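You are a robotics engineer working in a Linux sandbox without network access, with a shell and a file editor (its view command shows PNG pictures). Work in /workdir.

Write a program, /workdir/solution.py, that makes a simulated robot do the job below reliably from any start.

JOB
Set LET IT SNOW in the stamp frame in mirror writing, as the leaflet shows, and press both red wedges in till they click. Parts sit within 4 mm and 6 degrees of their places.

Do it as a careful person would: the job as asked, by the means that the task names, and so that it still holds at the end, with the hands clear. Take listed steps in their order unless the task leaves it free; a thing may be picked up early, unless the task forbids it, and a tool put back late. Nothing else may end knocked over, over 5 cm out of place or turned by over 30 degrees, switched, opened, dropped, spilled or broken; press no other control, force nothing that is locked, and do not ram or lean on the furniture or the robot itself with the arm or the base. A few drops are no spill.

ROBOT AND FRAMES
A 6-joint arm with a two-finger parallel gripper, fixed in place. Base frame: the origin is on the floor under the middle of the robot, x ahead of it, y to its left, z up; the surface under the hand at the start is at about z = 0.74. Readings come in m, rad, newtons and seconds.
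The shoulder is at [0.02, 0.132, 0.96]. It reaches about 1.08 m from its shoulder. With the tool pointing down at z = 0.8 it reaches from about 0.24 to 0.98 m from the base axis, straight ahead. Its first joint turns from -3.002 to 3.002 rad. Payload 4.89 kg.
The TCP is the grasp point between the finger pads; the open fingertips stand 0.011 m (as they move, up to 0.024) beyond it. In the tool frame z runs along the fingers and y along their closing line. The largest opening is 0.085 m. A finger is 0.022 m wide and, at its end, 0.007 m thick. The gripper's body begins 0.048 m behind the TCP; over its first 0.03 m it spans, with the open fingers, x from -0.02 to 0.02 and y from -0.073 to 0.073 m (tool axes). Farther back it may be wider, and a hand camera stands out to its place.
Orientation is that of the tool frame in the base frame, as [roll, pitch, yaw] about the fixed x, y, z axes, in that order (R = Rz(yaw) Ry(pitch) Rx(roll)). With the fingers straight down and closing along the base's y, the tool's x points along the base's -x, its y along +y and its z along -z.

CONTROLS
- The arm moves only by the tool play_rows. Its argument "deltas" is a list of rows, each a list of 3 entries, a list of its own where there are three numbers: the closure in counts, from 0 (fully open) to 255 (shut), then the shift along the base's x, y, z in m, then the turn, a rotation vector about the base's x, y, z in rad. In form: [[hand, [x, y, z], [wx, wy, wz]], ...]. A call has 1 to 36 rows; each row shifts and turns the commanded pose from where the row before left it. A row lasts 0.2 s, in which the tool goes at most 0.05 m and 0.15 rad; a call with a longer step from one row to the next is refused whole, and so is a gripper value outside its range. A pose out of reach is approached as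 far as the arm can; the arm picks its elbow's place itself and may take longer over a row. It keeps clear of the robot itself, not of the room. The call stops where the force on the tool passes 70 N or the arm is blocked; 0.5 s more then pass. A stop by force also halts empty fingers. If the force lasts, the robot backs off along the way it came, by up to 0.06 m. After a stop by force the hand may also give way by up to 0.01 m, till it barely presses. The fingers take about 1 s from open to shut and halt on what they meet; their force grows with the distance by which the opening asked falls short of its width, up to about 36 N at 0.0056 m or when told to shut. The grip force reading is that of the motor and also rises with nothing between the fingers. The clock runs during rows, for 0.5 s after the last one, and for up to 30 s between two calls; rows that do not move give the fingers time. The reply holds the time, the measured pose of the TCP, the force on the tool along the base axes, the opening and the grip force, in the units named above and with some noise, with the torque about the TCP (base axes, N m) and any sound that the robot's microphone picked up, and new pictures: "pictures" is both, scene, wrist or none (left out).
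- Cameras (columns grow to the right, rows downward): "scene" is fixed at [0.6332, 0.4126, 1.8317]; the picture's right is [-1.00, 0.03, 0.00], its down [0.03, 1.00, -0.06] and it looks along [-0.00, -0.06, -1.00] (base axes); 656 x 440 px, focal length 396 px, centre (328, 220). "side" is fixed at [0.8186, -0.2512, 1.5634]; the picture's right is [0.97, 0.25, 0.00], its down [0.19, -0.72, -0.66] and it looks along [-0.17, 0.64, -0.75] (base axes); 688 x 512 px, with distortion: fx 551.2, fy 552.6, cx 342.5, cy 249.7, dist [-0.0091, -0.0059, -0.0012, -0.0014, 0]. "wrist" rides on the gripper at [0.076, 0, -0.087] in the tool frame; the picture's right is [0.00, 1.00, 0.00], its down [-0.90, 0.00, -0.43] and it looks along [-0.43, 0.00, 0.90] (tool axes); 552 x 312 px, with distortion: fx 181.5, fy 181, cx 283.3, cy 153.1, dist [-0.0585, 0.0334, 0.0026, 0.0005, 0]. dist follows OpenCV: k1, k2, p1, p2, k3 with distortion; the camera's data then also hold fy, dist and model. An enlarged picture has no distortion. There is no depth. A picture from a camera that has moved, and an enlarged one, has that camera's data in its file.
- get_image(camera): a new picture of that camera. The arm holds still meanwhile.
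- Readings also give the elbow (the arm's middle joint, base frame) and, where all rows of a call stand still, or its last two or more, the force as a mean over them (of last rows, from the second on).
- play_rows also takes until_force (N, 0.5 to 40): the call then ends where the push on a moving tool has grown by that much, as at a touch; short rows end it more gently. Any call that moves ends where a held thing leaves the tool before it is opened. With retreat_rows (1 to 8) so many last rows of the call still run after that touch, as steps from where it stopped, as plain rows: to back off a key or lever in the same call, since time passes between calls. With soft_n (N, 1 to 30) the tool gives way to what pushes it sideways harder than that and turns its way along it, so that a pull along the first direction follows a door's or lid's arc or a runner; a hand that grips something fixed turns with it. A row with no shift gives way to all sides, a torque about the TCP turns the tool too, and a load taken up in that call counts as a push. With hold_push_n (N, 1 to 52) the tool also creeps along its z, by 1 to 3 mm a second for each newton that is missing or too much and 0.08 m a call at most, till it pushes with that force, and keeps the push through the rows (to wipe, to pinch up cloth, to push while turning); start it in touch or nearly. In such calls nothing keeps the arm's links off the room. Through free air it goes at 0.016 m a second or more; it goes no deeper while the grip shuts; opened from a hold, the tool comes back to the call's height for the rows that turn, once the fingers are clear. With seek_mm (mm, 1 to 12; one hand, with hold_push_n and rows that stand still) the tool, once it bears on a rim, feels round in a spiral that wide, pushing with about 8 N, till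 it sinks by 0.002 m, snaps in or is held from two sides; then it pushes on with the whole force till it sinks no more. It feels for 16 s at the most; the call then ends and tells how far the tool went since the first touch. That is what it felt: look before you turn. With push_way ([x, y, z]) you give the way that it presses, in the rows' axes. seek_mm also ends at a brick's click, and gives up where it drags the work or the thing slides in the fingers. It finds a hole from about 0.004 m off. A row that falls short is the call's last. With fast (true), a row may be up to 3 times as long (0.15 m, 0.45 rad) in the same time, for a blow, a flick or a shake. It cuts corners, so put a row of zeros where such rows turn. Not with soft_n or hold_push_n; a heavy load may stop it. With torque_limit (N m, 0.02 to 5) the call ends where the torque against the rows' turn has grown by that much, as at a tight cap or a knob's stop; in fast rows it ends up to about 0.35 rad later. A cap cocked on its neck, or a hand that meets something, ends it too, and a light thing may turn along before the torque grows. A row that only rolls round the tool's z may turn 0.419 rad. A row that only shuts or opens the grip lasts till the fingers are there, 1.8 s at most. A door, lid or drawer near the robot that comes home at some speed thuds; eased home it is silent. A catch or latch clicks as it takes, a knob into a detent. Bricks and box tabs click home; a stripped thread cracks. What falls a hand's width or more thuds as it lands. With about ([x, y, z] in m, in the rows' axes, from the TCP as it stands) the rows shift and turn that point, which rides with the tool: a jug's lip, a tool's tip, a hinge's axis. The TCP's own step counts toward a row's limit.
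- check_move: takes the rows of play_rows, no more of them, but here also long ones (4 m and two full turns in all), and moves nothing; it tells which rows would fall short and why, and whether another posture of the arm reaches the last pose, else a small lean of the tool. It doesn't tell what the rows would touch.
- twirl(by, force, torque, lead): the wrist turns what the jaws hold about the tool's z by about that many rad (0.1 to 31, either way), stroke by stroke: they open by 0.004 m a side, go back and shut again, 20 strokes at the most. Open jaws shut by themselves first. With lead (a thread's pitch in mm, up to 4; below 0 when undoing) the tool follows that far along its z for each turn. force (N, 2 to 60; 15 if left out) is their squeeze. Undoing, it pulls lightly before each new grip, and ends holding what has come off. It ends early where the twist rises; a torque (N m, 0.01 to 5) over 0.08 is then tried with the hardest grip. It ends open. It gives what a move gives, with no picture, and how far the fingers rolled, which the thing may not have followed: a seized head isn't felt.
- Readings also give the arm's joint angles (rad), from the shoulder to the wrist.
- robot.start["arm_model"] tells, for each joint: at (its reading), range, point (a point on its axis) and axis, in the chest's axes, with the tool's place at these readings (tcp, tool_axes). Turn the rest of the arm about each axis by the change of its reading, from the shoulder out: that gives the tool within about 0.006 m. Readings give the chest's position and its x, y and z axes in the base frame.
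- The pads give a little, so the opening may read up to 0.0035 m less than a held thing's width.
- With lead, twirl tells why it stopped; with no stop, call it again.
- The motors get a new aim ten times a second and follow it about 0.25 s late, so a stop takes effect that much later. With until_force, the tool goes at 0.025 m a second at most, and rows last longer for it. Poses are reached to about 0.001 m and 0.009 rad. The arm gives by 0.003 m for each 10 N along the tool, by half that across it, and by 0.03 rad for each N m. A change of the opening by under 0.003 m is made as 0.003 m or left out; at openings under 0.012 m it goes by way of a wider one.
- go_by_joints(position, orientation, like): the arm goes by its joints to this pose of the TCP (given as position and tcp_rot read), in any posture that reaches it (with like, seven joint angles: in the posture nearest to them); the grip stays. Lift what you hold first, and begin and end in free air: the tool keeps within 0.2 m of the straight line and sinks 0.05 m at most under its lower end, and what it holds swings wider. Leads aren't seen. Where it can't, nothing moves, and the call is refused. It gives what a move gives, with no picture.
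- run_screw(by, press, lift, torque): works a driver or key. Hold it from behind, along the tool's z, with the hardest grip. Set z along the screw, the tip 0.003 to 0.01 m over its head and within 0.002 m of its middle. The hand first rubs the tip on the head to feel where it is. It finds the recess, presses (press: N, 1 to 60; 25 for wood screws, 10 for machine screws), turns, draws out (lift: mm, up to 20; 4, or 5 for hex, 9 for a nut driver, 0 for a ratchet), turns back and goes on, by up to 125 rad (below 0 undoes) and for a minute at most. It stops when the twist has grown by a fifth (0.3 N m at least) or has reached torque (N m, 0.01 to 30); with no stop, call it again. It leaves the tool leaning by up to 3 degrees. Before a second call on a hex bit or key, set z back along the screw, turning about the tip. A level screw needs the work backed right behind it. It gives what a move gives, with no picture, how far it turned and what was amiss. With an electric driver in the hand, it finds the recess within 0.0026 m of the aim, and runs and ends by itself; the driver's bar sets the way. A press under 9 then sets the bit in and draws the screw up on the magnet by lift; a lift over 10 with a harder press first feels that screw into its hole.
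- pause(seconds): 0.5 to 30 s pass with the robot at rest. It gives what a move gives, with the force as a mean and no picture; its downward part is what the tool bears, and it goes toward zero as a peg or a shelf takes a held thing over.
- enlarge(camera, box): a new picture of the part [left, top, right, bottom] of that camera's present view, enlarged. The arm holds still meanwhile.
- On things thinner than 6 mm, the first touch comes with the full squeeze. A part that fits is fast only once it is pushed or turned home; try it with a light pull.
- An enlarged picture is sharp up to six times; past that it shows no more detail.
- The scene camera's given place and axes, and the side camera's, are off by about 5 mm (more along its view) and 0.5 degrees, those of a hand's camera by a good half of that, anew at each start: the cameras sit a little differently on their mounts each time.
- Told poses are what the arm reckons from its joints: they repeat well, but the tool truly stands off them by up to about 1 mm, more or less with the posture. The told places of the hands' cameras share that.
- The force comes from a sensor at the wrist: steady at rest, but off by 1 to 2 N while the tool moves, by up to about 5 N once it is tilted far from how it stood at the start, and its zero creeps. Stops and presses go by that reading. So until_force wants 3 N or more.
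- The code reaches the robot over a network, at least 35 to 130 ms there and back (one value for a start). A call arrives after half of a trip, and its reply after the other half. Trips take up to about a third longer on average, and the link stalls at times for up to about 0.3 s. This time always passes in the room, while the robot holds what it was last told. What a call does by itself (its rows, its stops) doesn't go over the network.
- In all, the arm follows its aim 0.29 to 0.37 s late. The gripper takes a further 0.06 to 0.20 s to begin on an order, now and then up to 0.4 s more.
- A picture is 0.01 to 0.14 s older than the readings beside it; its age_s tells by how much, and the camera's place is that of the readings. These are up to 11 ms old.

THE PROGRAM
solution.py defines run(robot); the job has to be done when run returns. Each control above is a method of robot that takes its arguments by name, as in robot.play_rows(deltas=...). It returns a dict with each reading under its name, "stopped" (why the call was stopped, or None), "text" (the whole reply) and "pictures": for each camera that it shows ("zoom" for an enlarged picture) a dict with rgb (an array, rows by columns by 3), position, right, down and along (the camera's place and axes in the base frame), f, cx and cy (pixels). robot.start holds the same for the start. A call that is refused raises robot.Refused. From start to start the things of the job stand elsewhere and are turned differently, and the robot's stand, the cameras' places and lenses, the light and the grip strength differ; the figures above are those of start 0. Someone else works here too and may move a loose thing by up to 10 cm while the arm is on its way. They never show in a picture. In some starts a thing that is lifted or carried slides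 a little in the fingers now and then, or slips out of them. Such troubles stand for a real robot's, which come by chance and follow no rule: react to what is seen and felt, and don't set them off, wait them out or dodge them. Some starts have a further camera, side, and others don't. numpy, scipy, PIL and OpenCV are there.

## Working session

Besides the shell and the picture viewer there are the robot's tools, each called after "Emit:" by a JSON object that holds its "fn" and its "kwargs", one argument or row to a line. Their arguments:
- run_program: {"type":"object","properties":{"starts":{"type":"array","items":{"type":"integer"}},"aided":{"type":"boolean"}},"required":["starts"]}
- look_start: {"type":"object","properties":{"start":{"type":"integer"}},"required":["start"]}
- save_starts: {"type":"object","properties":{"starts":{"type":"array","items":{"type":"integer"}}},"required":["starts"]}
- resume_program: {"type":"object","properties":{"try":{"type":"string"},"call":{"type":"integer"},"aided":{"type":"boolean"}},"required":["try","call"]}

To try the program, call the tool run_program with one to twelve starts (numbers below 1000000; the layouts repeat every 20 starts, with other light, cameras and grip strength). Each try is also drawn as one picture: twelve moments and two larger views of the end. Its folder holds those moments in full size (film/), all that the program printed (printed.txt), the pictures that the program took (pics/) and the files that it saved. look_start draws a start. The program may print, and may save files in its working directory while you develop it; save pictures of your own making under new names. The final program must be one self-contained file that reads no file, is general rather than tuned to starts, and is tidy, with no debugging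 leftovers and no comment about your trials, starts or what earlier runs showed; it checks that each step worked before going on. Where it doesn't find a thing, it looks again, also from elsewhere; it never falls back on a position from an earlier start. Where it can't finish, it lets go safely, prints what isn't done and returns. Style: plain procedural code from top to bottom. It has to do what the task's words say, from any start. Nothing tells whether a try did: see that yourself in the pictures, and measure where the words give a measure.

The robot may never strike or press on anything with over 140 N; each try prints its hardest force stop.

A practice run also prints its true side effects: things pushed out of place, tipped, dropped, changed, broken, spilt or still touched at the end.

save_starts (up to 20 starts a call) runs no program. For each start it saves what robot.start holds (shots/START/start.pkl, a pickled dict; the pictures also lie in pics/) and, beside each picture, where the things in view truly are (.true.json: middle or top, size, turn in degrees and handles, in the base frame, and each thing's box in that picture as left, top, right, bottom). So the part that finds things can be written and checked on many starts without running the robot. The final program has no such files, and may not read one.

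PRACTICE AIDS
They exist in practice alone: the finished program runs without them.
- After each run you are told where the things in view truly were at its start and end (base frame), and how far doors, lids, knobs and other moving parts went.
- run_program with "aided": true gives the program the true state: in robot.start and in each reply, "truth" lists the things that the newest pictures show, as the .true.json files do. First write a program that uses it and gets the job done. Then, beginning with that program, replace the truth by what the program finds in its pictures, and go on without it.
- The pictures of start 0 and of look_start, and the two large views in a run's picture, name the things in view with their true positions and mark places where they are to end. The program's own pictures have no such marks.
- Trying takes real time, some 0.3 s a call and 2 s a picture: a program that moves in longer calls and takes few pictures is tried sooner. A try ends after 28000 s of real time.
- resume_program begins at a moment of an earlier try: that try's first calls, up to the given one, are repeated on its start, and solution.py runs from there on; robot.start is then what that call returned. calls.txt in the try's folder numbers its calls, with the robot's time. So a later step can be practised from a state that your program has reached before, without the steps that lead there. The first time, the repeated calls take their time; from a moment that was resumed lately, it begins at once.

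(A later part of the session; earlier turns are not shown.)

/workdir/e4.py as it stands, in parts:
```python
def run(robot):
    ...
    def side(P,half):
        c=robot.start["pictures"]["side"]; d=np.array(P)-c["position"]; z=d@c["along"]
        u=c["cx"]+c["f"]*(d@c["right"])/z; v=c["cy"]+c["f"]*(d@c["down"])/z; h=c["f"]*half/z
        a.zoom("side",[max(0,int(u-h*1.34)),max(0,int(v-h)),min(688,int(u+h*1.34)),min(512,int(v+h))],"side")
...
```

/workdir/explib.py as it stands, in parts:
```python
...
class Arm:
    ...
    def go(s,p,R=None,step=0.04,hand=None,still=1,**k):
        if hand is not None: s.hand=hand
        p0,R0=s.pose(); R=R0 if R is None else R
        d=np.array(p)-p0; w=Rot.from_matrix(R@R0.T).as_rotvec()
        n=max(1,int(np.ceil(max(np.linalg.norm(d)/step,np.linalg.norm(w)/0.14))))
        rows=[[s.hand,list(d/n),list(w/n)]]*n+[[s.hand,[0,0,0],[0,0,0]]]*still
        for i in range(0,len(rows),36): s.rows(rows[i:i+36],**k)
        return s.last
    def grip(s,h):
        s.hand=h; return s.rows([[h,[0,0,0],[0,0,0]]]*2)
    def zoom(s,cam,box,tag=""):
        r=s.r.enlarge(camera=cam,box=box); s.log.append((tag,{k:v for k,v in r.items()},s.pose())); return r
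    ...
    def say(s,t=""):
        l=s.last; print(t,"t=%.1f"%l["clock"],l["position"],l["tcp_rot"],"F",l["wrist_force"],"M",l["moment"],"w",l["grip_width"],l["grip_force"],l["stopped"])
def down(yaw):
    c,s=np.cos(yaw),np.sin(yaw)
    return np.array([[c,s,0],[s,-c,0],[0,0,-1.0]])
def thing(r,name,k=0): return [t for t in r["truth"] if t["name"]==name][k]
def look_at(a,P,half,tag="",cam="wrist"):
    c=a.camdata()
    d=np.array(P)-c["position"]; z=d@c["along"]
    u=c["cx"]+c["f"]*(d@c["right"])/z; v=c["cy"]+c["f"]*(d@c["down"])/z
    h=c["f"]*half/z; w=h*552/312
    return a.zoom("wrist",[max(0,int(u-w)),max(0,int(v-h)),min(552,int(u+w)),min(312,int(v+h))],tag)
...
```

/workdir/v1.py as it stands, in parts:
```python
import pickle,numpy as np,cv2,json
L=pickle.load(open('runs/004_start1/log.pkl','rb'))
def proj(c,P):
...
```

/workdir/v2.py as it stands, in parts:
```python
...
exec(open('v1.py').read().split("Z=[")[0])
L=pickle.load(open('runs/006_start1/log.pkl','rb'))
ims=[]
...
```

View /workdir/pics/a.png

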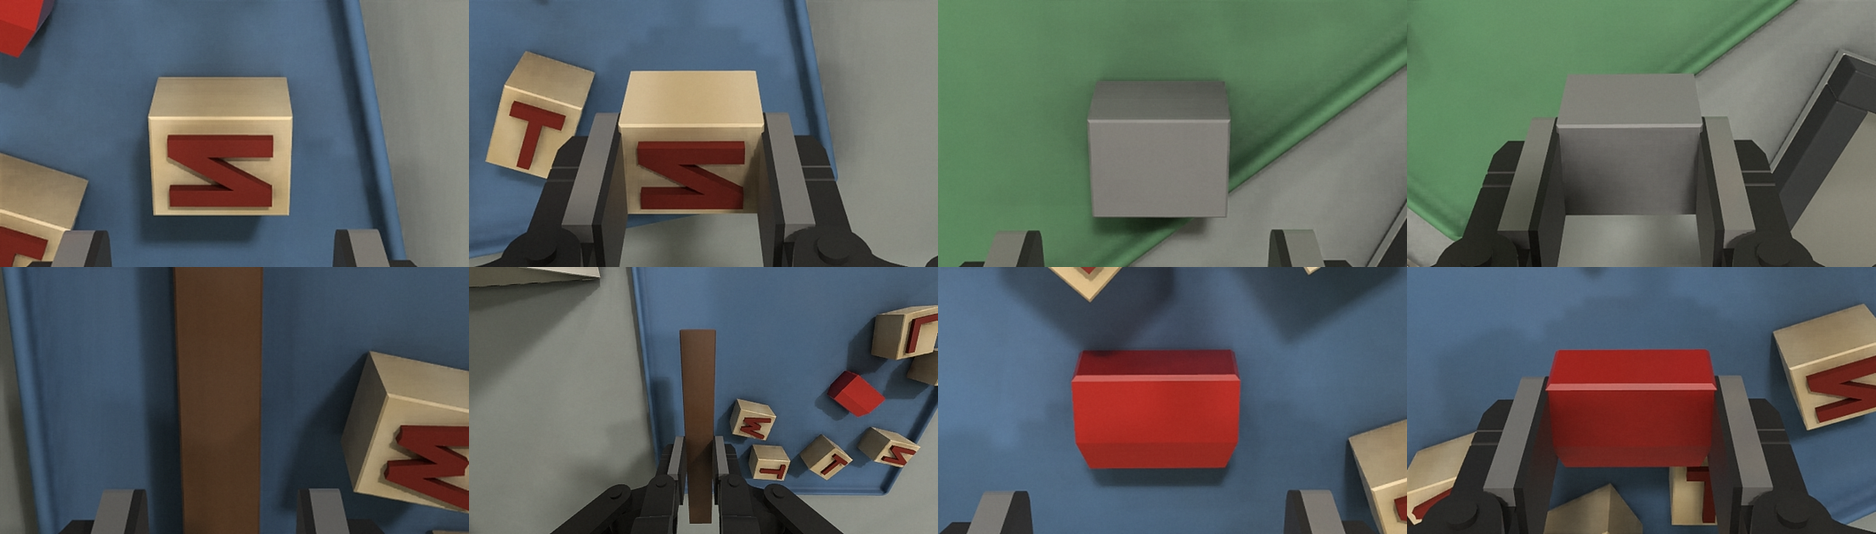

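View /workdir/pics/b.png

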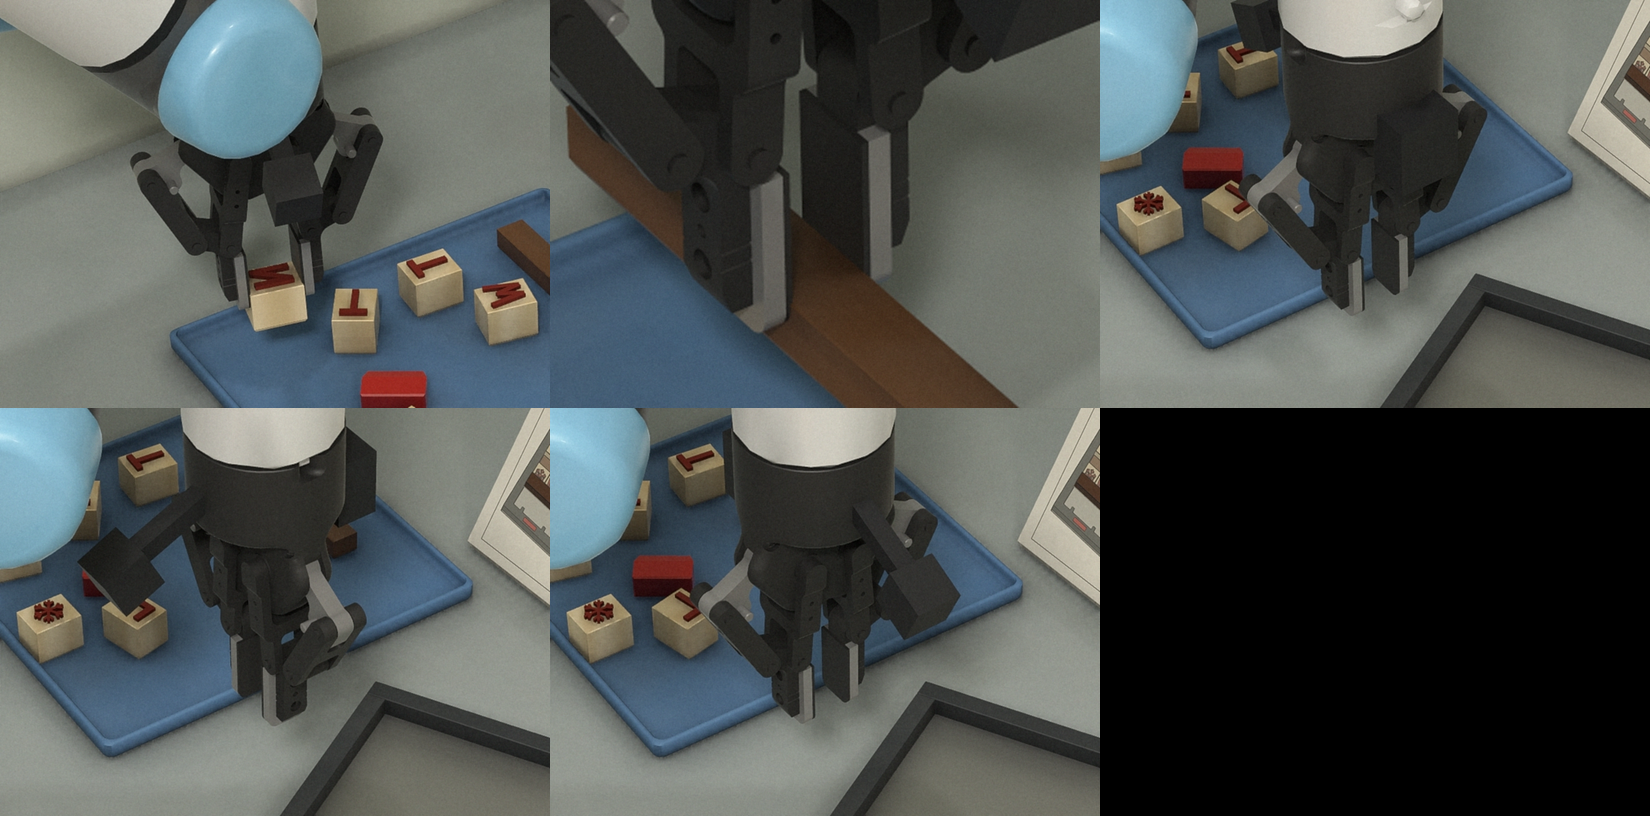

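```bash
mkdir -p /workdir/src; cd /workdir; cat > src/a_models.py <<'E'
"""Sets LET IT SNOW in the stamp frame in mirror writing and presses both wedges home.

Poses are 4 x 4 matrices in the base frame, in metres.  The origin of a part is the middle of its
body; the origin of the frame is the middle of its floor, with the red marks on the -y side.
"""
from itertools import product
from types import SimpleNamespace

import cv2
import numpy as np
from scipy.optimize import least_squares
from scipy.spatial.transform import Rotation

MM = 0.001
DEG = np.pi / 180
X, Y, Z = np.eye(3)


# ---------------------------------------------------------------- geometry

def pose(position=(0, 0, 0), rotvec=(0, 0, 0)):
    matrix = np.eye(4)
    matrix[:3, :3] = Rotation.from_rotvec(rotvec).as_matrix()
    matrix[:3, 3] = position
    return matrix


def inverse(matrix):
    return np.linalg.inv(matrix)


def carry(matrix, points):
    return np.asarray(points) @ matrix[:3, :3].T + matrix[:3, 3]


def shifted(matrix, shift):
    return pose(shift) @ matrix


def turned(matrix, rotvec, pivot=None):
    """The pose turned about the base's axes, round its own origin or round a pivot."""
    pivot = matrix[:3, 3] if pivot is None else pivot
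    return pose(pivot, rotvec) @ pose(-pivot) @ matrix


def rotvec_between(start, end):
    return Rotation.from_matrix(end[:3, :3] @ start[:3, :3].T).as_rotvec()


def apart(first, second):
    """The level distance between two poses."""
    return np.linalg.norm(first[:2, 3] - second[:2, 3])


def heading(vector):
    return np.arctan2(vector[1], vector[0])


def level(angle):
    return np.array([np.cos(angle), np.sin(angle), 0.0])


def wrap(angle):
    return (angle + np.pi) % (2 * np.pi) - np.pi


def unit(vector):
    return vector / np.maximum(np.linalg.norm(vector, axis=-1, keepdims=True), 1e-12)


def solid(rings, middle=(0, 0, 0)):
    """A convex body through level rectangles, each given as (z, half x, half y) in mm."""
    signs = np.array([[1, 1], [-1, 1], [-1, -1], [1, -1]])
    corners = np.array([[[*(sign * ring[1:]), ring[0]] for sign in signs] for ring in np.array(rings, float)])
    corners = (corners + middle) * MM
    bands = [[unit(np.cross(low[(k + 1) % 4] - low[k], high[k] - low[k])) for k in range(4)]
             for low, high in zip(corners, corners[1:])]
    faces = [[-Z] * 4] + bands + [[Z] * 4]
    edges = [(ring[k], ring[(k + 1) % 4], faces[i][k], faces[i + 1][k])
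             for i, ring in enumerate(corners) for k in range(4)]
    edges += [(corners[i][k], corners[i + 1][k], band[k - 1], band[k])
              for i, band in enumerate(bands) for k in range(4)]
    normals = np.array([-Z, Z] + [normal for band in bands for normal in band])
    corners = corners.reshape(-1, 3)
    return SimpleNamespace(corners=corners, edges=edges, normals=normals, offsets=(corners @ normals.T).max(0))


def box(x, y, z):
    """A box over three (low, high) ranges in mm."""
    half = np.ptp(x) / 2, np.ptp(y) / 2
    return solid([(z[0], *half), (z[1], *half)], (np.mean(x), np.mean(y), 0))


def outline(half_x, half_y, z, middle=(0, 0)):
    """The four edges of a level rectangle in mm that is seen from above."""
    return [(a, b, Z, Z) for a, b, _, _ in solid([(z, half_x, half_y), (z + 1, half_x, half_y)], (*middle, 0)).edges[:4]]


def model(solids, edges, spacing):
    """Points spread along the edges, with the solids that may hide them."""
    rows = []
    for a, b, first, second in edges:
        length = np.linalg.norm(b - a)
        count = int(round(length / spacing))
        rows += [(a + (b - a) * (k + 0.5) / count, (b - a) / count * 0.35, first, second) for k in range(count)]
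    points, spans, first, second = np.array(rows).transpose(1, 0, 2)
    return SimpleNamespace(solids=solids, points=points, spans=spans, first=first, second=second)


def part_model(rings, spacing=4 * MM):
    body = solid(rings)
    shape = model([body], body.edges, spacing)
    shape.half = body.corners.max(0)
    return shape


# ---------------------------------------------------------------- the things of the job

FLOOR = 6 * MM
WALL = 12 * MM
INSIDE_X, INSIDE_Y = 73 * MM, 57 * MM
POCKET_X = 36 * MM
TRAY_FLOOR = 4.5 * MM
RELIEF = 3.5 * MM

BLOCK = part_model([(-12, 12, 15), (11.4, 12, 15), (12, 11.4, 14.4)])
BAR = part_model([(-7.5, 72.5, 9), (7.5, 72.5, 9)], 6 * MM)
WEDGE = part_model([(-12, 15.6, 5.6), (-4, 18, 8), (11, 18, 8), (12, 17, 7)], 3 * MM)

WALLS = [box((-85, 85), (57, 69), (0, 12)), box((-85, 85), (-69, -57), (0, 12)),
         box((-85, -73), (-69, 69), (0, 12)), box((73, 85), (-69, 69), (0, 12))]
FRAME = model(WALLS, outline(85, 69, 11.7) + outline(73, 57, 11.7) + outline(73, 57, 0) + outline(85, 69, 0)
              + outline(12, 3, 12.2, (-36, -63)) + outline(12, 3, 12.2, (36, -63)), 6 * MM)
E
cat > src/b_fit.py <<'E'


# ---------------------------------------------------------------- pictures

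def make_view(picture, camera_pose):
    """A picture without distortion with its camera's pose, and its brightness and hue on a log scale."""
    logs = np.log(cv2.GaussianBlur(picture["rgb"].astype(np.float32), (0, 0), 0.7) + 10)
    red, green, blue = cv2.split(logs)
    tones = cv2.merge([(red + green + blue) / 3, red - green, green - blue])
    return SimpleNamespace(tones=tones, pose=camera_pose, f=picture["f"],
                           centre=np.array([picture["cx"], picture["cy"]]), size=np.array(tones.shape[1::-1]))


def told_pose(picture):
    matrix = pose(picture["position"])
    axes = np.column_stack([picture["right"], picture["down"], picture["along"]])
    matrix[:3, :3] = Rotation.from_matrix(axes).as_matrix()
    return matrix


def project(view, points):
    local = (np.asarray(points) - view.pose[:3, 3]) @ view.pose[:3, :3]
    return view.centre + view.f * local[..., :2] / np.maximum(local[..., 2:], 0.01)


def onto_plane(view, pixels, height):
    flat = (np.asarray(pixels, float) - view.centre) / view.f
    rays = np.concatenate([flat, np.ones_like(flat[..., :1])], -1) @ view.pose[:3, :3].T
    return view.pose[:3, 3] + rays * (height - view.pose[2, 3]) / np.minimum(rays[..., 2:], -0.2)


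def in_picture(view, pixels, border=0):
    return ((pixels >= border) & (pixels < view.size - border)).all(-1)


def sample(image, pixels):
    """The image's values at a two-dimensional grid of pixels."""
    return cv2.remap(image, (pixels - 0.5).astype(np.float32), None, cv2.INTER_LINEAR, borderMode=cv2.BORDER_REPLICATE)


def pixel_size(view, point):
    return max((point - view.pose[:3, 3]) @ view.pose[:3, 2], 0.01) / view.f


def hidden(points, eye, solids, where, margin):
    """Which points the solids hide from the eye, when grown by the margin."""
    local = inverse(where)
    points, eye = carry(local, points), carry(local, eye)
    result = np.zeros(len(points), bool)
    for body in solids:
        room = body.offsets + margin - points @ body.normals.T
        rate = (eye - points) @ body.normals.T
        rate[np.abs(rate) < 1e-9] = 1e-9
        enter = np.where(rate < 0, room / rate, 0).max(1)
        leave = np.where(rate > 0, room / rate, 1).min(1)
        result |= np.maximum(enter, 0) < np.minimum(leave, 1)
    return result


# ---------------------------------------------------------------- fitting a shape to the edges in a picture

EDGE_WEIGHTS = np.float32([1, 1.5, 1.5])
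STEP = 0.5


def edge_profiles(view, shape, where, reach, blockers):
    """For each visible edge point: its pixel, the way across the edge, and the contrast along that way."""
    eye = view.pose[:3, 3]
    points = carry(where, shape.points)
    sight = unit(eye - points) @ where[:3, :3]
    first, second = (sight * shape.first).sum(1) > 0.03, (sight * shape.second).sum(1) > 0.03
    pixels = project(view, points)
    spans = project(view, points + shape.spans @ where[:3, :3].T) - pixels
    keep = (first | second) & in_picture(view, pixels, 3) & (np.linalg.norm(spans, axis=1) > 0.4)
    keep &= ~hidden(points, eye, shape.solids, where, -0.4 * MM)
    for solids, place in blockers:
        keep &= ~hidden(points, eye, solids, place, 1 * MM)
    if keep.sum() < 8:
        return None
    pixels, spans = pixels[keep], spans[keep]
    across = unit(spans[:, ::-1] * [1, -1])
    half = int((reach / pixel_size(view, where[:3, 3]) + 2) / STEP)
    offsets = np.arange(-half - 1, half + 2) * STEP
    line = pixels[:, None] + across[:, None] * offsets[:, None]
    tones = np.mean([sample(view.tones, line + spans[:, None] * along) for along in np.linspace(-1, 1, 5)], 0)
    slope = np.linalg.norm((tones[:, 2:] - tones[:, :-2]) * EDGE_WEIGHTS, axis=2) / (2 * STEP)
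    return SimpleNamespace(view=view, points=shape.points[keep], pixels=pixels, across=across, half=half,
                           slope=slope, rim=(first != second)[keep])


def edge_offsets(edges, spread):
    """The offset in pixels of the likeliest edge at each point, and how clear it is (0 to 1)."""
    slope = edges.slope
    peaks = (slope[:, 1:-1] >= slope[:, :-2]) & (slope[:, 1:-1] > slope[:, 2:])
    offsets = np.arange(1 - edges.half, edges.half) * STEP
    clear = slope[:, 1:-1] ** 2 / (slope[:, 1:-1] ** 2 + 0.02 ** 2)
    best = (peaks * clear * slope[:, 1:-1] ** 0.3 * np.exp(-0.5 * (offsets / spread) ** 2)).argmax(1)
    rows = np.arange(len(slope))
    before, at, after = slope[rows, best], slope[rows, best + 1], slope[rows, best + 2]
    fine = np.clip(0.5 * (before - after) / np.minimum(before - 2 * at + after, -1e-9), -0.5, 0.5)
    return offsets[best] + fine * STEP, (clear * peaks)[rows, best]


def displaced(where, twist):
    return shifted(turned(where, twist[3:]), twist[:3])


def edge_rates(edges, where, freedoms):
    """How many pixels each edge point moves across its edge for each freedom."""
    moved = [project(edges.view, carry(displaced(where, 0.01 * twist), edges.points)) for twist in freedoms]
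    return np.stack([((pixels - edges.pixels) * edges.across).sum(1) * 100 for pixels in moved], 1)


def shift_freedom(vector):
    return np.r_[vector, 0, 0, 0]


def turn_freedom(rotvec):
    return np.r_[0, 0, 0, rotvec]


def search(view, shape, where, freedoms, counts, blockers=()):
    """The best pose on a grid that reaches as far as each freedom's length to both sides."""
    freedoms = np.array(freedoms)
    radius = np.linalg.norm(shape.points, axis=1).max()
    reach = np.linalg.norm(np.linalg.norm(freedoms * [1, 1, 1, radius, radius, radius], axis=1))
    edges = edge_profiles(view, shape, where, 1.3 * reach, blockers)
    if edges is None:
        return where
    rates = edge_rates(edges, where, freedoms) / STEP
    blur = max(1.0, 0.7 * max(np.abs(rates[:, k]).mean() / (counts[k] // 2) for k in range(len(counts))))
    contrast = (edges.slope / (edges.slope + 0.05)).astype(np.float32)
    contrast = cv2.GaussianBlur(contrast, (0, 1), blur) - cv2.GaussianBlur(contrast, (0, 1), 4 * blur + 6)
    grid = np.array(list(product(*[np.linspace(-1, 1, count) for count in counts])), np.float32)
    index = np.clip(np.rint(grid @ rates.T.astype(np.float32)).astype(int) + edges.half, 0, 2 * edges.half)
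    scores = contrast[np.arange(len(rates)), index].sum(1)
    return displaced(where, grid[scores.argmax()] @ freedoms)


def refine(views, shape, where, freedoms, blockers=()):
    """The pose drawn onto the nearest edges, and the share of the shape's rim that lies on one."""
    freedoms = np.array(freedoms)
    for tolerance in np.array([1.0, 0.7, 0.45, 0.3, 0.25]) * MM:
        rates, misses, weights, rim = [], [], [], []
        for view in views:
            edges = edge_profiles(view, shape, where, 3 * tolerance, blockers)
            if edges is not None:
                size = pixel_size(view, where[:3, 3])
                spread = max(tolerance / size, 0.7)
                offsets, clear = edge_offsets(edges, spread)
                rates.append(edge_rates(edges, where, freedoms) / spread)
                misses.append(offsets / spread)
                weights.append(clear / (1 + (offsets / spread) ** 4))
                rim.append(edges.rim | ~edges.rim.any())
        if not rates:
            return where, 0.0
        rates, misses, weights, rim = (np.concatenate(part) for part in (rates, misses, weights, rim))
        normal = rates.T @ (rates * weights[:, None]) + 0.5 * np.eye(len(freedoms))
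        where = displaced(where, np.linalg.solve(normal, rates.T @ (weights * misses)) @ freedoms)
    return where, float(weights[rim].mean())


def resting(slide, spin, rise=0.0):
    """The freedoms of a thing that lies on something."""
    freedoms = [shift_freedom(X * slide), shift_freedom(Y * slide), turn_freedom(Z * spin)]
    return freedoms + [shift_freedom(Z * rise)] if rise else freedoms
E
cat > dev.py <<'E'
import pickle,glob,json,time
for f in sorted(glob.glob('/workdir/src/[a-y]_*.py')): exec(compile(open(f).read(),f,'exec'))
def toolT(p): T=pose(p[0]); T[:3,:3]=p[1]; return T
def draw(rgb,view,items,scale=1):
    im=cv2.resize(rgb,None,fx=scale,fy=scale,interpolation=cv2.INTER_CUBIC) if scale!=1 else rgb.copy()
    im=np.ascontiguousarray(im)
    for shape,where,label in items:
        e=edge_profiles(view,shape,where,1*MM,())
        if e is None: continue
        for p in e.pixels: cv2.circle(im,tuple(((p*scale-.5)*16).astype(int)),14,(0,255,255),-1,cv2.LINE_AA,4)
        if label: cv2.putText(im,label,tuple((e.pixels.min(0)*scale).astype(int)),0,0.5,(255,255,0),1,cv2.LINE_AA)
    return im
def save(ims,f='/workdir/pics/a.png',cols=3):
    h=max(i.shape[0] for i in ims);w=max(i.shape[1] for i in ims);rows=-(-len(ims)//cols)
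    W=np.zeros((h*rows,w*cols,3),np.uint8)
    for j,i in enumerate(ims): W[(j//cols)*h:(j//cols)*h+i.shape[0],(j%cols)*w:(j%cols)*w+i.shape[1]]=i
    cv2.imwrite(f,W[...,::-1])
np.set_printoptions(precision=3,suppress=True,linewidth=160)
E
cat > v3.py <<'E'
exec(open('dev.py').read())
L=[x for r in ('004','006','007') for x in pickle.load(open(f'runs/{r}_start1/log.pkl','rb')) if 'zoom' in x[1]['pictures'] and x[0]!='side']
A=[];b=[]
for t,r,p in L:
    A.append(np.c_[p[1],np.eye(3)[:,:2]]); b.append(r['pictures']['zoom']['position']-p[0])
s=np.linalg.lstsq(np.vstack(A),np.concatenate(b),rcond=None)[0]; print(s*1000,(np.vstack(A)@s-np.concatenate(b)).reshape(-1,3).std(0)*1000)
print(np.array([Rotation.from_matrix((inverse(toolT(p))@told_pose(r['pictures']['zoom']))[:3,:3]).as_rotvec() for t,r,p in L]).std(0))
L=L[:7]
mount=inverse(toolT(L[0][2]))@told_pose(L[0][1]['pictures']['zoom'])
F0=pose([0.612,-0.171,0.746],Z*-62*DEG)
obs=[];ims=[]
for t,r,p in L:
    T=toolT(p); v=make_view(r['pictures']['zoom'],T@mount); t0=time.time()
    F=search(v,FRAME,F0,resting(8*MM,2*DEG,5*MM),(17,17,5,5))
    F,sc=refine([v],FRAME,F,resting(3*MM,2*DEG,3*MM)+[turn_freedom(X*DEG),turn_freedom(Y*DEG)])
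    print(F[:3,3]*1000,Rotation.from_matrix(F[:3,:3]).as_euler('xyz',degrees=True),sc,time.time()-t0)
    e=edge_profiles(v,FRAME,F,2*MM,()); off,cl=edge_offsets(e,1.5)
    obs.append((T,v,e,off,cl)); ims.append(draw(r['pictures']['zoom']['rgb'],v,[(FRAME,F,'')],1.5))
def res(x,full=False):
    M=mount@pose(x[:3],x[3:6]); F=pose([F0[0,3]+x[6],F0[1,3]+x[7],F0[2,3]],Z*(-62*DEG+x[8])); out=[]
    for T,v,e,off,cl in obs:
        v.pose=T@M
        d=((project(v,carry(F,e.points))-e.pixels)*e.across).sum(1)-off
        if full:
            rate=[((project(v,carry(F,e.points+a*MM))-project(v,carry(F,e.points)))*e.across).sum(1) for a in (X,Y)]
            out.append((e.points,d,cl,rate))
        else: out.append(d*np.sqrt(cl))
    return out if full else np.concatenate(out)
s=least_squares(res,np.zeros(9),loss='cauchy',f_scale=0.5,x_scale=0.001)
print(s.x*1000,np.median(np.abs(s.fun))); M=mount@pose(s.x[:3],s.x[3:6]); print(M); pickle.dump(M,open('mount1.pkl','wb'))
from collections import defaultdict
D=defaultdict(list)
for P,d,cl,rate in res(s.x,True):
    for k in range(len(P)):
        a=int(abs(rate[1][k])>abs(rate[0][k]))
        if cl[k]>.7: D[('xy'[a],round(P[k,a]*1000,1),round(P[k,2]*1000,1))].append(-d[k]/rate[a][k])
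for k in sorted(D): print(k,len(D[k]),np.percentile(D[k],[25,50,75])+k[1])
save(ims[2:6],cols=2)
E
python3 v3.py
```

```text
[ 76.357   0.023 -86.161   0.186   1.246] [0.142 0.149 0.157]
[0.001 0.001 0.001]
[ 610.897 -175.201  746.128] [  0.139   0.215 -61.981] 0.7910391889005796 0.04854154586791992
[ 610.698 -174.706  746.618] [  0.044  -0.346 -62.012] 0.7418393134539394 0.03635072708129883
[ 614.361 -172.869  746.543] [ -0.117   0.019 -61.939] 0.7688095947001298 0.03525495529174805
[ 612.638 -169.976  746.849] [  0.312   0.227 -61.872] 0.7441831092062383 0.0283663272857666
[ 611.001 -175.351  746.303] [  0.206   0.265 -62.007] 0.7841059069632654 0.02780437469482422
[ 614.291 -172.927  746.861] [ -0.134  -0.002 -61.953] 0.8202204743020626 0.0346379280090332
[ 611.87  -168.896  746.246] [  0.311  -0.596 -61.938] 0.7330039506870758 0.030846357345581055
[ 1.973 -2.306 -0.361 -1.175  0.559 -3.274 -0.375 -1.176  3.972] 0.41634783329365493
[[ 0.004 -0.902 -0.432  0.08 ]
 [ 1.     0.004  0.001  0.003]
 [ 0.001 -0.432  0.902 -0.085]
 [ 0.     0.     0.     1.   ]]
('x', np.float64(-85.0), np.float64(11.7)) 92 [-84.901 -84.84  -84.728]
('x', np.float64(-73.0), np.float64(0.0)) 114 [-73.787 -73.521 -73.435]
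('x', np.float64(-73.0), np.float64(11.7)) 114 [-73.308 -73.197 -73.008]
('x', np.float64(-48.0), np.float64(12.2)) 7 [-48.45  -48.381 -48.232]
('x', np.float64(-24.0), np.float64(12.2)) 7 [-23.845 -23.639 -23.44 ]
('x', np.float64(24.0), np.float64(12.2)) 7 [23.453 23.577 23.938]
('x', np.float64(48.0), np.float64(12.2)) 7 [48.219 48.275 48.304]
('x', np.float64(73.0), np.float64(0.0)) 133 [73.465 73.547 73.657]
('x', np.float64(73.0), np.float64(11.7)) 133 [72.844 73.205 73.366]
('x', np.float64(85.0), np.float64(11.7)) 115 [84.663 84.799 84.909]
('y', np.float64(-69.0), np.float64(11.7)) 184 [-68.935 -68.784 -68.672]
('y', np.float64(-66.0), np.float64(12.2)) 56 [-66.402 -66.279 -66.144]
('y', np.float64(-60.0), np.float64(12.2)) 56 [-59.735 -59.597 -59.447]
('y', np.float64(-57.0), np.float64(0.0)) 164 [-57.208 -57.057 -56.866]
('y', np.float64(-57.0), np.float64(11.7)) 167 [-57.368 -57.249 -56.926]
('y', np.float64(57.0), np.float64(0.0)) 167 [57.132 57.22  57.396]
('y', np.float64(57.0), np.float64(11.7)) 167 [56.708 56.825 56.908]
('y', np.float64(69.0), np.float64(11.7)) 188 [68.437 68.738 68.941]
```

View /workdir/pics/a.png

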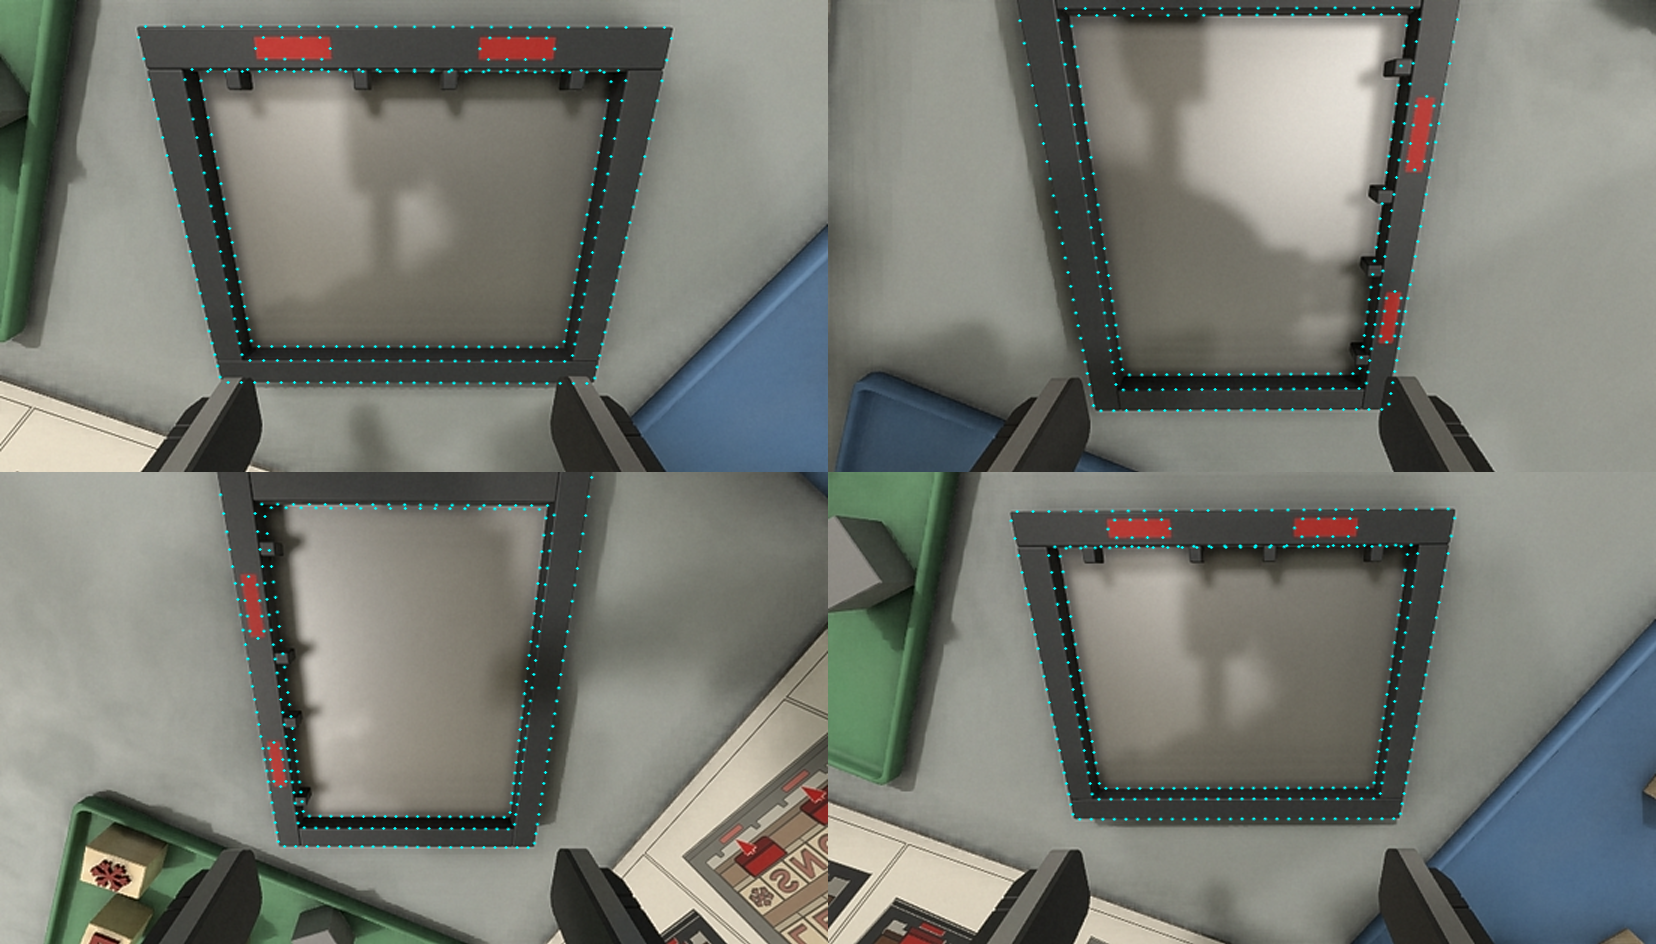

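```bash
cd /workdir; python3 - <<'E'
s=open('src/b_fit.py').read()
a=s.index('def make_view'); b=s.index('def told_pose')
s=s[:a]+'''def make_view(picture, camera_pose):
    """A picture without distortion, with its camera's pose."""
    rgb = cv2.GaussianBlur(picture["rgb"].astype(np.float32), (0, 0), 0.7) + 10
    return SimpleNamespace(rgb=rgb, pose=camera_pose, f=picture["f"],
                           centre=np.array([picture["cx"], picture["cy"]]), size=np.array(rgb.shape[1::-1]))


'''+s[b:]
s=s.replace('''EDGE_WEIGHTS = np.float32([1, 1.5, 1.5])
''','''CONTRASTS = np.float32([[1 / 3, 1 / 3, 1 / 3], [1.5, -1.5, 0], [0, 1.5, -1.5]]).T
''')
s=s.replace('''    tones = np.mean([sample(view.tones, line + spans[:, None] * along) for along in np.linspace(-1, 1, 5)], 0)
    slope = np.linalg.norm((tones[:, 2:] - tones[:, :-2]) * EDGE_WEIGHTS, axis=2) / (2 * STEP)
''','''    rgb = np.mean([sample(view.rgb, line + spans[:, None] * along) for along in np.linspace(-1, 1, 5)], 0)
    around = cv2.GaussianBlur(rgb, (0, 1), 6 / STEP, borderType=cv2.BORDER_REPLICATE)[:, 1:-1]
    slope = np.linalg.norm((rgb[:, 2:] - rgb[:, :-2]) / around @ CONTRASTS, axis=2) / (2 * STEP)
''')
open('src/b_fit.py','w').write(s)
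E
python3 v3.py | tail -26; cat > v4.py <<'E'
exec(open('dev.py').read())
L=pickle.load(open('runs/004_start1/log.pkl','rb'))
P=[(told_pose(list(r['pictures'].values())[0]),toolT(p)) for t,r,p in L]
for i in (1,2,3,5,7,9,11): print('cam',(P[i+1][0]-P[i][0])[:3,3]*1000,rotvec_between(P[i][0],P[i+1][0])*1000,'tcp',(P[i+1][1]-P[i][1])[:3,3]*1000,rotvec_between(P[i][1],P[i+1][1])*1000)
M=pickle.load(open('mount1.pkl','rb'))
from collections import defaultdict
D=defaultdict(list);ims=[]
for t,r,p in pickle.load(open('runs/006_start1/log.pkl','rb')):
    if t['name']=='w2': continue
    pic=r['pictures']['zoom'];v=make_view(pic,toolT(p)@M)
    shape=BAR if 'bar' in t['name'] else WEDGE if 'wedge' in t['name'] else BLOCK
    W=pose([*t['centre'][:2],0.7445+(shape.half[2] if shape is not WEDGE else 0.008)],Z*t['yaw']*DEG)
    best=[]
    for s in ((1,-1) if shape is WEDGE else (0,)):
        W1=search(v,shape,W@pose(rotvec=X*s*np.pi/2),resting(3*MM,3*DEG),(13,13,7))
        best.append(refine([v],shape,W1,resting(MM,DEG,MM if shape is not BAR else 0))[::-1])
    sc,W1=max(best,key=lambda b:b[0]); print(t['name'],(W1-W)[:3,3]*1000,round(np.degrees(heading(W1[:3,0]))-t['yaw'],2),[round(b[0],2) for b in best])
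    e=edge_profiles(v,shape,W1,2*MM,()); off,cl=edge_offsets(e,0.6*MM/pixel_size(v,W1[:3,3]))
    rate=[((project(v,carry(W1,e.points+a*MM))-e.pixels)*e.across).sum(1) for a in (X,Y,Z)]
    if shape is not BLOCK: ims.append(draw(pic['rgb'],v,[(shape,W1,'')]))
    for k in range(len(off)):
        if shape is BAR and abs(e.points[k,0])>.072: print('   end',e.points[k]*1000,off[k]/rate[0][k])
save(ims)
E
python3 v4.py
```

```text
[ 611.101 -175.385  746.285] [ -0.109   0.251 -62.005] 0.7887965900748076 0.02712082862854004
[ 614.258 -172.955  746.993] [ -0.137  -0.016 -61.953] 0.8847612563278751 0.03087902069091797
[ 611.814 -168.776  746.134] [  0.328  -0.605 -61.933] 0.7837285017736865 0.032362937927246094
[ 1.968 -2.106 -0.265 -0.162  0.582 -3.186 -0.347 -1.2    3.907] 0.3622433116157482
[[ 0.004 -0.903 -0.431  0.079]
 [ 1.     0.004  0.001  0.003]
 [ 0.    -0.431  0.903 -0.085]
 [ 0.     0.     0.     1.   ]]
('x', np.float64(-85.0), np.float64(11.7)) 92 [-84.989 -84.916 -84.781]
('x', np.float64(-73.0), np.float64(0.0)) 114 [-73.57  -73.415 -73.325]
('x', np.float64(-73.0), np.float64(11.7)) 114 [-73.362 -73.278 -73.122]
('x', np.float64(-48.0), np.float64(12.2)) 7 [-48.239 -48.059 -48.033]
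('x', np.float64(-24.0), np.float64(12.2)) 7 [-24.037 -23.871 -23.646]
('x', np.float64(24.0), np.float64(12.2)) 7 [23.551 23.695 24.011]
('x', np.float64(48.0), np.float64(12.2)) 7 [47.971 48.168 48.184]
('x', np.float64(73.0), np.float64(0.0)) 133 [73.236 73.351 73.428]
('x', np.float64(73.0), np.float64(11.7)) 133 [72.931 73.218 73.369]
('x', np.float64(85.0), np.float64(11.7)) 115 [84.674 84.806 84.934]
('y', np.float64(-69.0), np.float64(11.7)) 184 [-68.938 -68.812 -68.725]
('y', np.float64(-66.0), np.float64(12.2)) 56 [-66.138 -66.002 -65.925]
('y', np.float64(-60.0), np.float64(12.2)) 56 [-59.811 -59.685 -59.576]
('y', np.float64(-57.0), np.float64(0.0)) 164 [-57.145 -56.969 -56.821]
('y', np.float64(-57.0), np.float64(11.7)) 167 [-57.482 -57.386 -56.935]
('y', np.float64(57.0), np.float64(0.0)) 167 [57.029 57.115 57.29 ]
('y', np.float64(57.0), np.float64(11.7)) 167 [56.724 56.85  56.924]
('y', np.float64(69.0), np.float64(11.7)) 188 [68.347 68.738 68.916]
cam [0. 0. 0.] [-0.142 -0.164 -0.009] tcp [0. 0. 0.] [0. 0. 0.]
cam [0.  0.1 0. ] [ 0.    -0.045  0.087] tcp [-0.1  0.   0.1] [-0.881 -0.473  0.   ]
cam [0. 0. 0.] [-0.    -0.    -0.068] tcp [0. 0. 0.] [0. 0. 0.]
cam [0.  0.1 0. ] [-0.211 -0.164  0.022] tcp [0. 0. 0.] [0. 0. 0.]
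cam [-0.1  0.   0. ] [ 0.108  0.005 -0.213] tcp [0. 0. 0.] [0. 0. 0.]
cam [0. 0. 0.] [ 0.083  0.074 -0.179] tcp [0. 0. 0.] [0. 0. 0.]
cam [0. 0. 0.] [-0.022 -0.023  0.148] tcp [0. 0. 0.] [0. 0. 0.]
letter l stamp [ 0.486 -1.52   2.568] 0.65 [0.92]
letter e stamp [-0.572 -1.219  2.326] 0.13 [0.95]
letter t stamp [ 0.99  -1.482  2.568] 0.34 [0.99]
blank spacer [-0.518 -1.095  1.105] 0.61 [0.97]
letter i stamp [-0.84  -1.004  2.52 ] 0.33 [0.92]
letter t stamp [ 0.657 -1.409  2.266] 0.2 [0.96]
snowflake stamp [ 0.304 -0.905  2.389] -0.21 [0.99]
letter s stamp [-0.769 -0.865  2.537] 0.43 [0.91]
letter n stamp [ 0.138 -1.551  2.302] 0.29 [0.99]
letter o stamp [-0.487 -1.088  2.206] 0.55 [0.99]
letter w stamp [ 0.382 -1.117  2.382] -0.23 [0.96]
snowflake stamp [-0.401 -0.97   2.573] 0.66 [0.91]
spacing bar [ 0.953 -1.725  0.   ] 0.23 [0.96]
   end [-72.5   6.    7.5] -0.008697508337133385
   end [-72.5   0.    7.5] -0.014552812755744484
   end [-72.5  -6.    7.5] 0.062392238929810495
spacing bar [-1.082 -1.275  0.   ] 0.2 [0.97]
   end [72.5 -6.   7.5] 0.05574915556419742
   end [72.5  0.   7.5] 0.024550745730745713
   end [72.5  6.   7.5] -0.03994179742465413
locking wedge [ 0.176 -1.552  0.514] 0.48 [1.0, 0.77]
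locking wedge [ 0.662 -1.638  0.033] 0.51 [0.96, 0.63]
locking wedge [ 0.184 -0.986  0.079] 0.45 [0.99, 0.88]
locking wedge [-0.105 -1.214  0.104] 0.47 [1.0, 0.64]
```

View /workdir/pics/a.png

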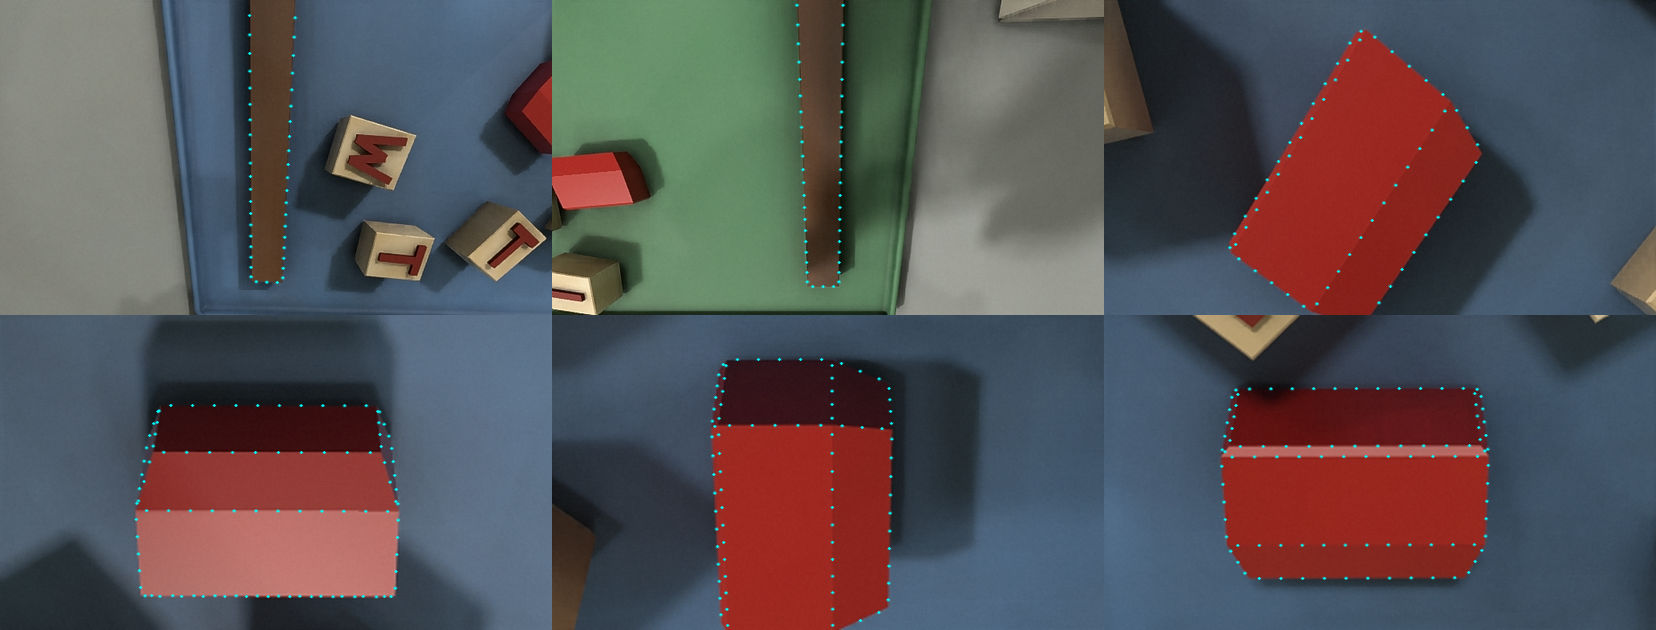

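```bash
cd /workdir; cat > v5.py <<'E'
exec(open('dev.py').read())
M=pickle.load(open('mount1.pkl','rb'))
L6=pickle.load(open('runs/006_start1/log.pkl','rb'));L7=pickle.load(open('runs/007_start1/log.pkl','rb'))
ims=[]
for name in ('letter n stamp','blank spacer'):
    t,r,p=[x for x in L6 if x[0]['name']==name][0]; _,r2,p2=[x for x in L7 if x[0]==name+' pre'][0]
    vs=[make_view(r['pictures']['zoom'],toolT(p)@M),make_view(r2['pictures']['zoom'],toolT(p2)@M)]
    W=pose([t['centre'][0],t['centre'][1]-0.0012,0.7575],Z*t['yaw']*DEG)
    W,sc=refine(vs,BLOCK,W,resting(MM,DEG,MM)); print(name,W[:3,3],sc)
    for v,rr in zip(vs,(r,r2)):
        print('  single',refine([v],BLOCK,W,resting(MM,DEG,MM))[0][:3,3]*1000)
        ims.append(draw(rr['pictures']['zoom']['rgb'],v,[(BLOCK,W,'')],3)[100:900,450:1250])
save(ims,cols=4)
cv2.imwrite('pics/a.png',cv2.resize(cv2.imread('pics/a.png'),None,fx=.62,fy=.62,interpolation=cv2.INTER_AREA))
E
python3 v5.py
```

```text
letter n stamp [0.523 0.16  0.759] 0.8982112005039413
  single [523.134 160.452 758.831]
  single [523.063 160.61  758.213]
blank spacer [ 0.638 -0.331  0.757] 0.8809552993191286
  single [ 638.481 -331.106  757.714]
  single [ 638.356 -331.167  757.492]
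```

View /workdir/pics/a.png

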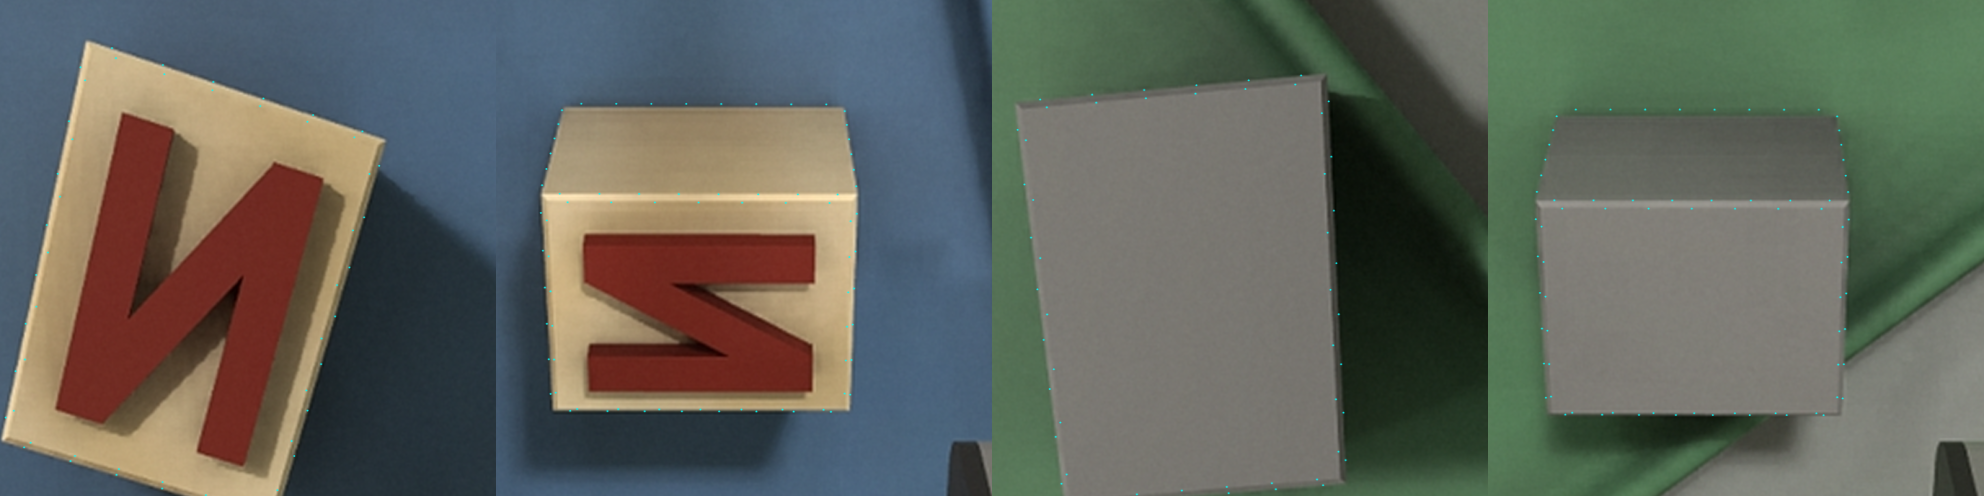

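```bash
cd /workdir; cat > e5.py <<'E'
def run(robot):
    a=Arm(robot)
    Z=[0,0,0]
    def cnt(w): return int(round((0.0851-w)/0.000334))
    def side(P,half):
        c=robot.start["pictures"]["side"]; d=np.array(P)-c["position"]; z=d@c["along"]
        u=c["cx"]+c["f"]*(d@c["right"])/z; v=c["cy"]+c["f"]*(d@c["down"])/z; h=c["f"]*half/z
        a.zoom("side",[max(0,int(u-h*1.34)),max(0,int(v-h)),min(688,int(u+h*1.34)),min(512,int(v+h))],"side")
    def ry(R,t): return R@Rot.from_rotvec([0,t,0]).as_matrix()
    for name,k,w,dyaw,tip,spot,yw in (("letter n stamp",0,0.030,0,0.0595,[0.47,-0.13],np.pi/2),("blank spacer",0,0.030,0,0.0595,[0.43,-0.13],np.pi/2),("spacing bar",0,0.018,0,0.054,[0.47,-0.18],np.pi)):
        t=thing(robot.start,name,k); c=np.array(t["centre"])-[0,0.001,0]; yaw=np.radians(t["yaw"])+dyaw
        if np.cos(yaw)>0: yaw+=np.pi
        R=down(yaw); z=0.7+tip+0.0235
        a.go([c[0],c[1],0.86],down(np.pi),hand=cnt(w+0.008)); a.go([c[0],c[1],z+0.045],R)
        a.go([c[0],c[1],z],R); a.grip(255); a.say(name)
        a.go([c[0],c[1],z+0.05],R); a.go([*spot,z+0.05],down(np.pi)); R=down(yw); a.go([*spot,z+0.05],R)
        a.go([*spot,z-0.004],R); a.grip(cnt(w+0.008)); a.go([*spot,0.86],R); a.go([*spot,0.86],down(np.pi))
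    a.grip(0)
    R=down(np.pi/2); a.go([0.45,-0.13,0.86],R)
    Rt=ry(R,np.radians(-40)); print(Rt[:,0],Rt[:,2])
    a.go([0.45,-0.10,0.86],Rt); a.go([0.45,-0.10,0.80],Rt); a.say()
    look_at(a,[0.45,-0.13,0.752],0.024,"st"); side([0.45,-0.08,0.82],0.13)
    a.go([0.45,-0.10,0.86],Rt)
    a.go([0.53,-0.22,0.86],down(-np.pi/2+2*np.pi-np.pi/2)); R=down(-np.pi/2); a.go([0.53,-0.22,0.86],R)
    Rt=ry(R,np.radians(-40)); a.go([0.53,-0.20,0.86],Rt); a.go([0.53,-0.20,0.80],Rt); a.say()
    look_at(a,[0.535,-0.18,0.748],0.018,"bar")
    a.go([0.45,-0.10,0.88],Rt); Rt=ry(R,np.radians(55)); a.go([0.45,-0.10,0.88],Rt); a.go([0.45,-0.05,0.79],Rt); a.say(); print(a.last["text"]); side([0.45,-0.0,0.82],0.2)
    a.save()
E
cat explib.py e5.py > solution.py
```

```text
(no output)
```

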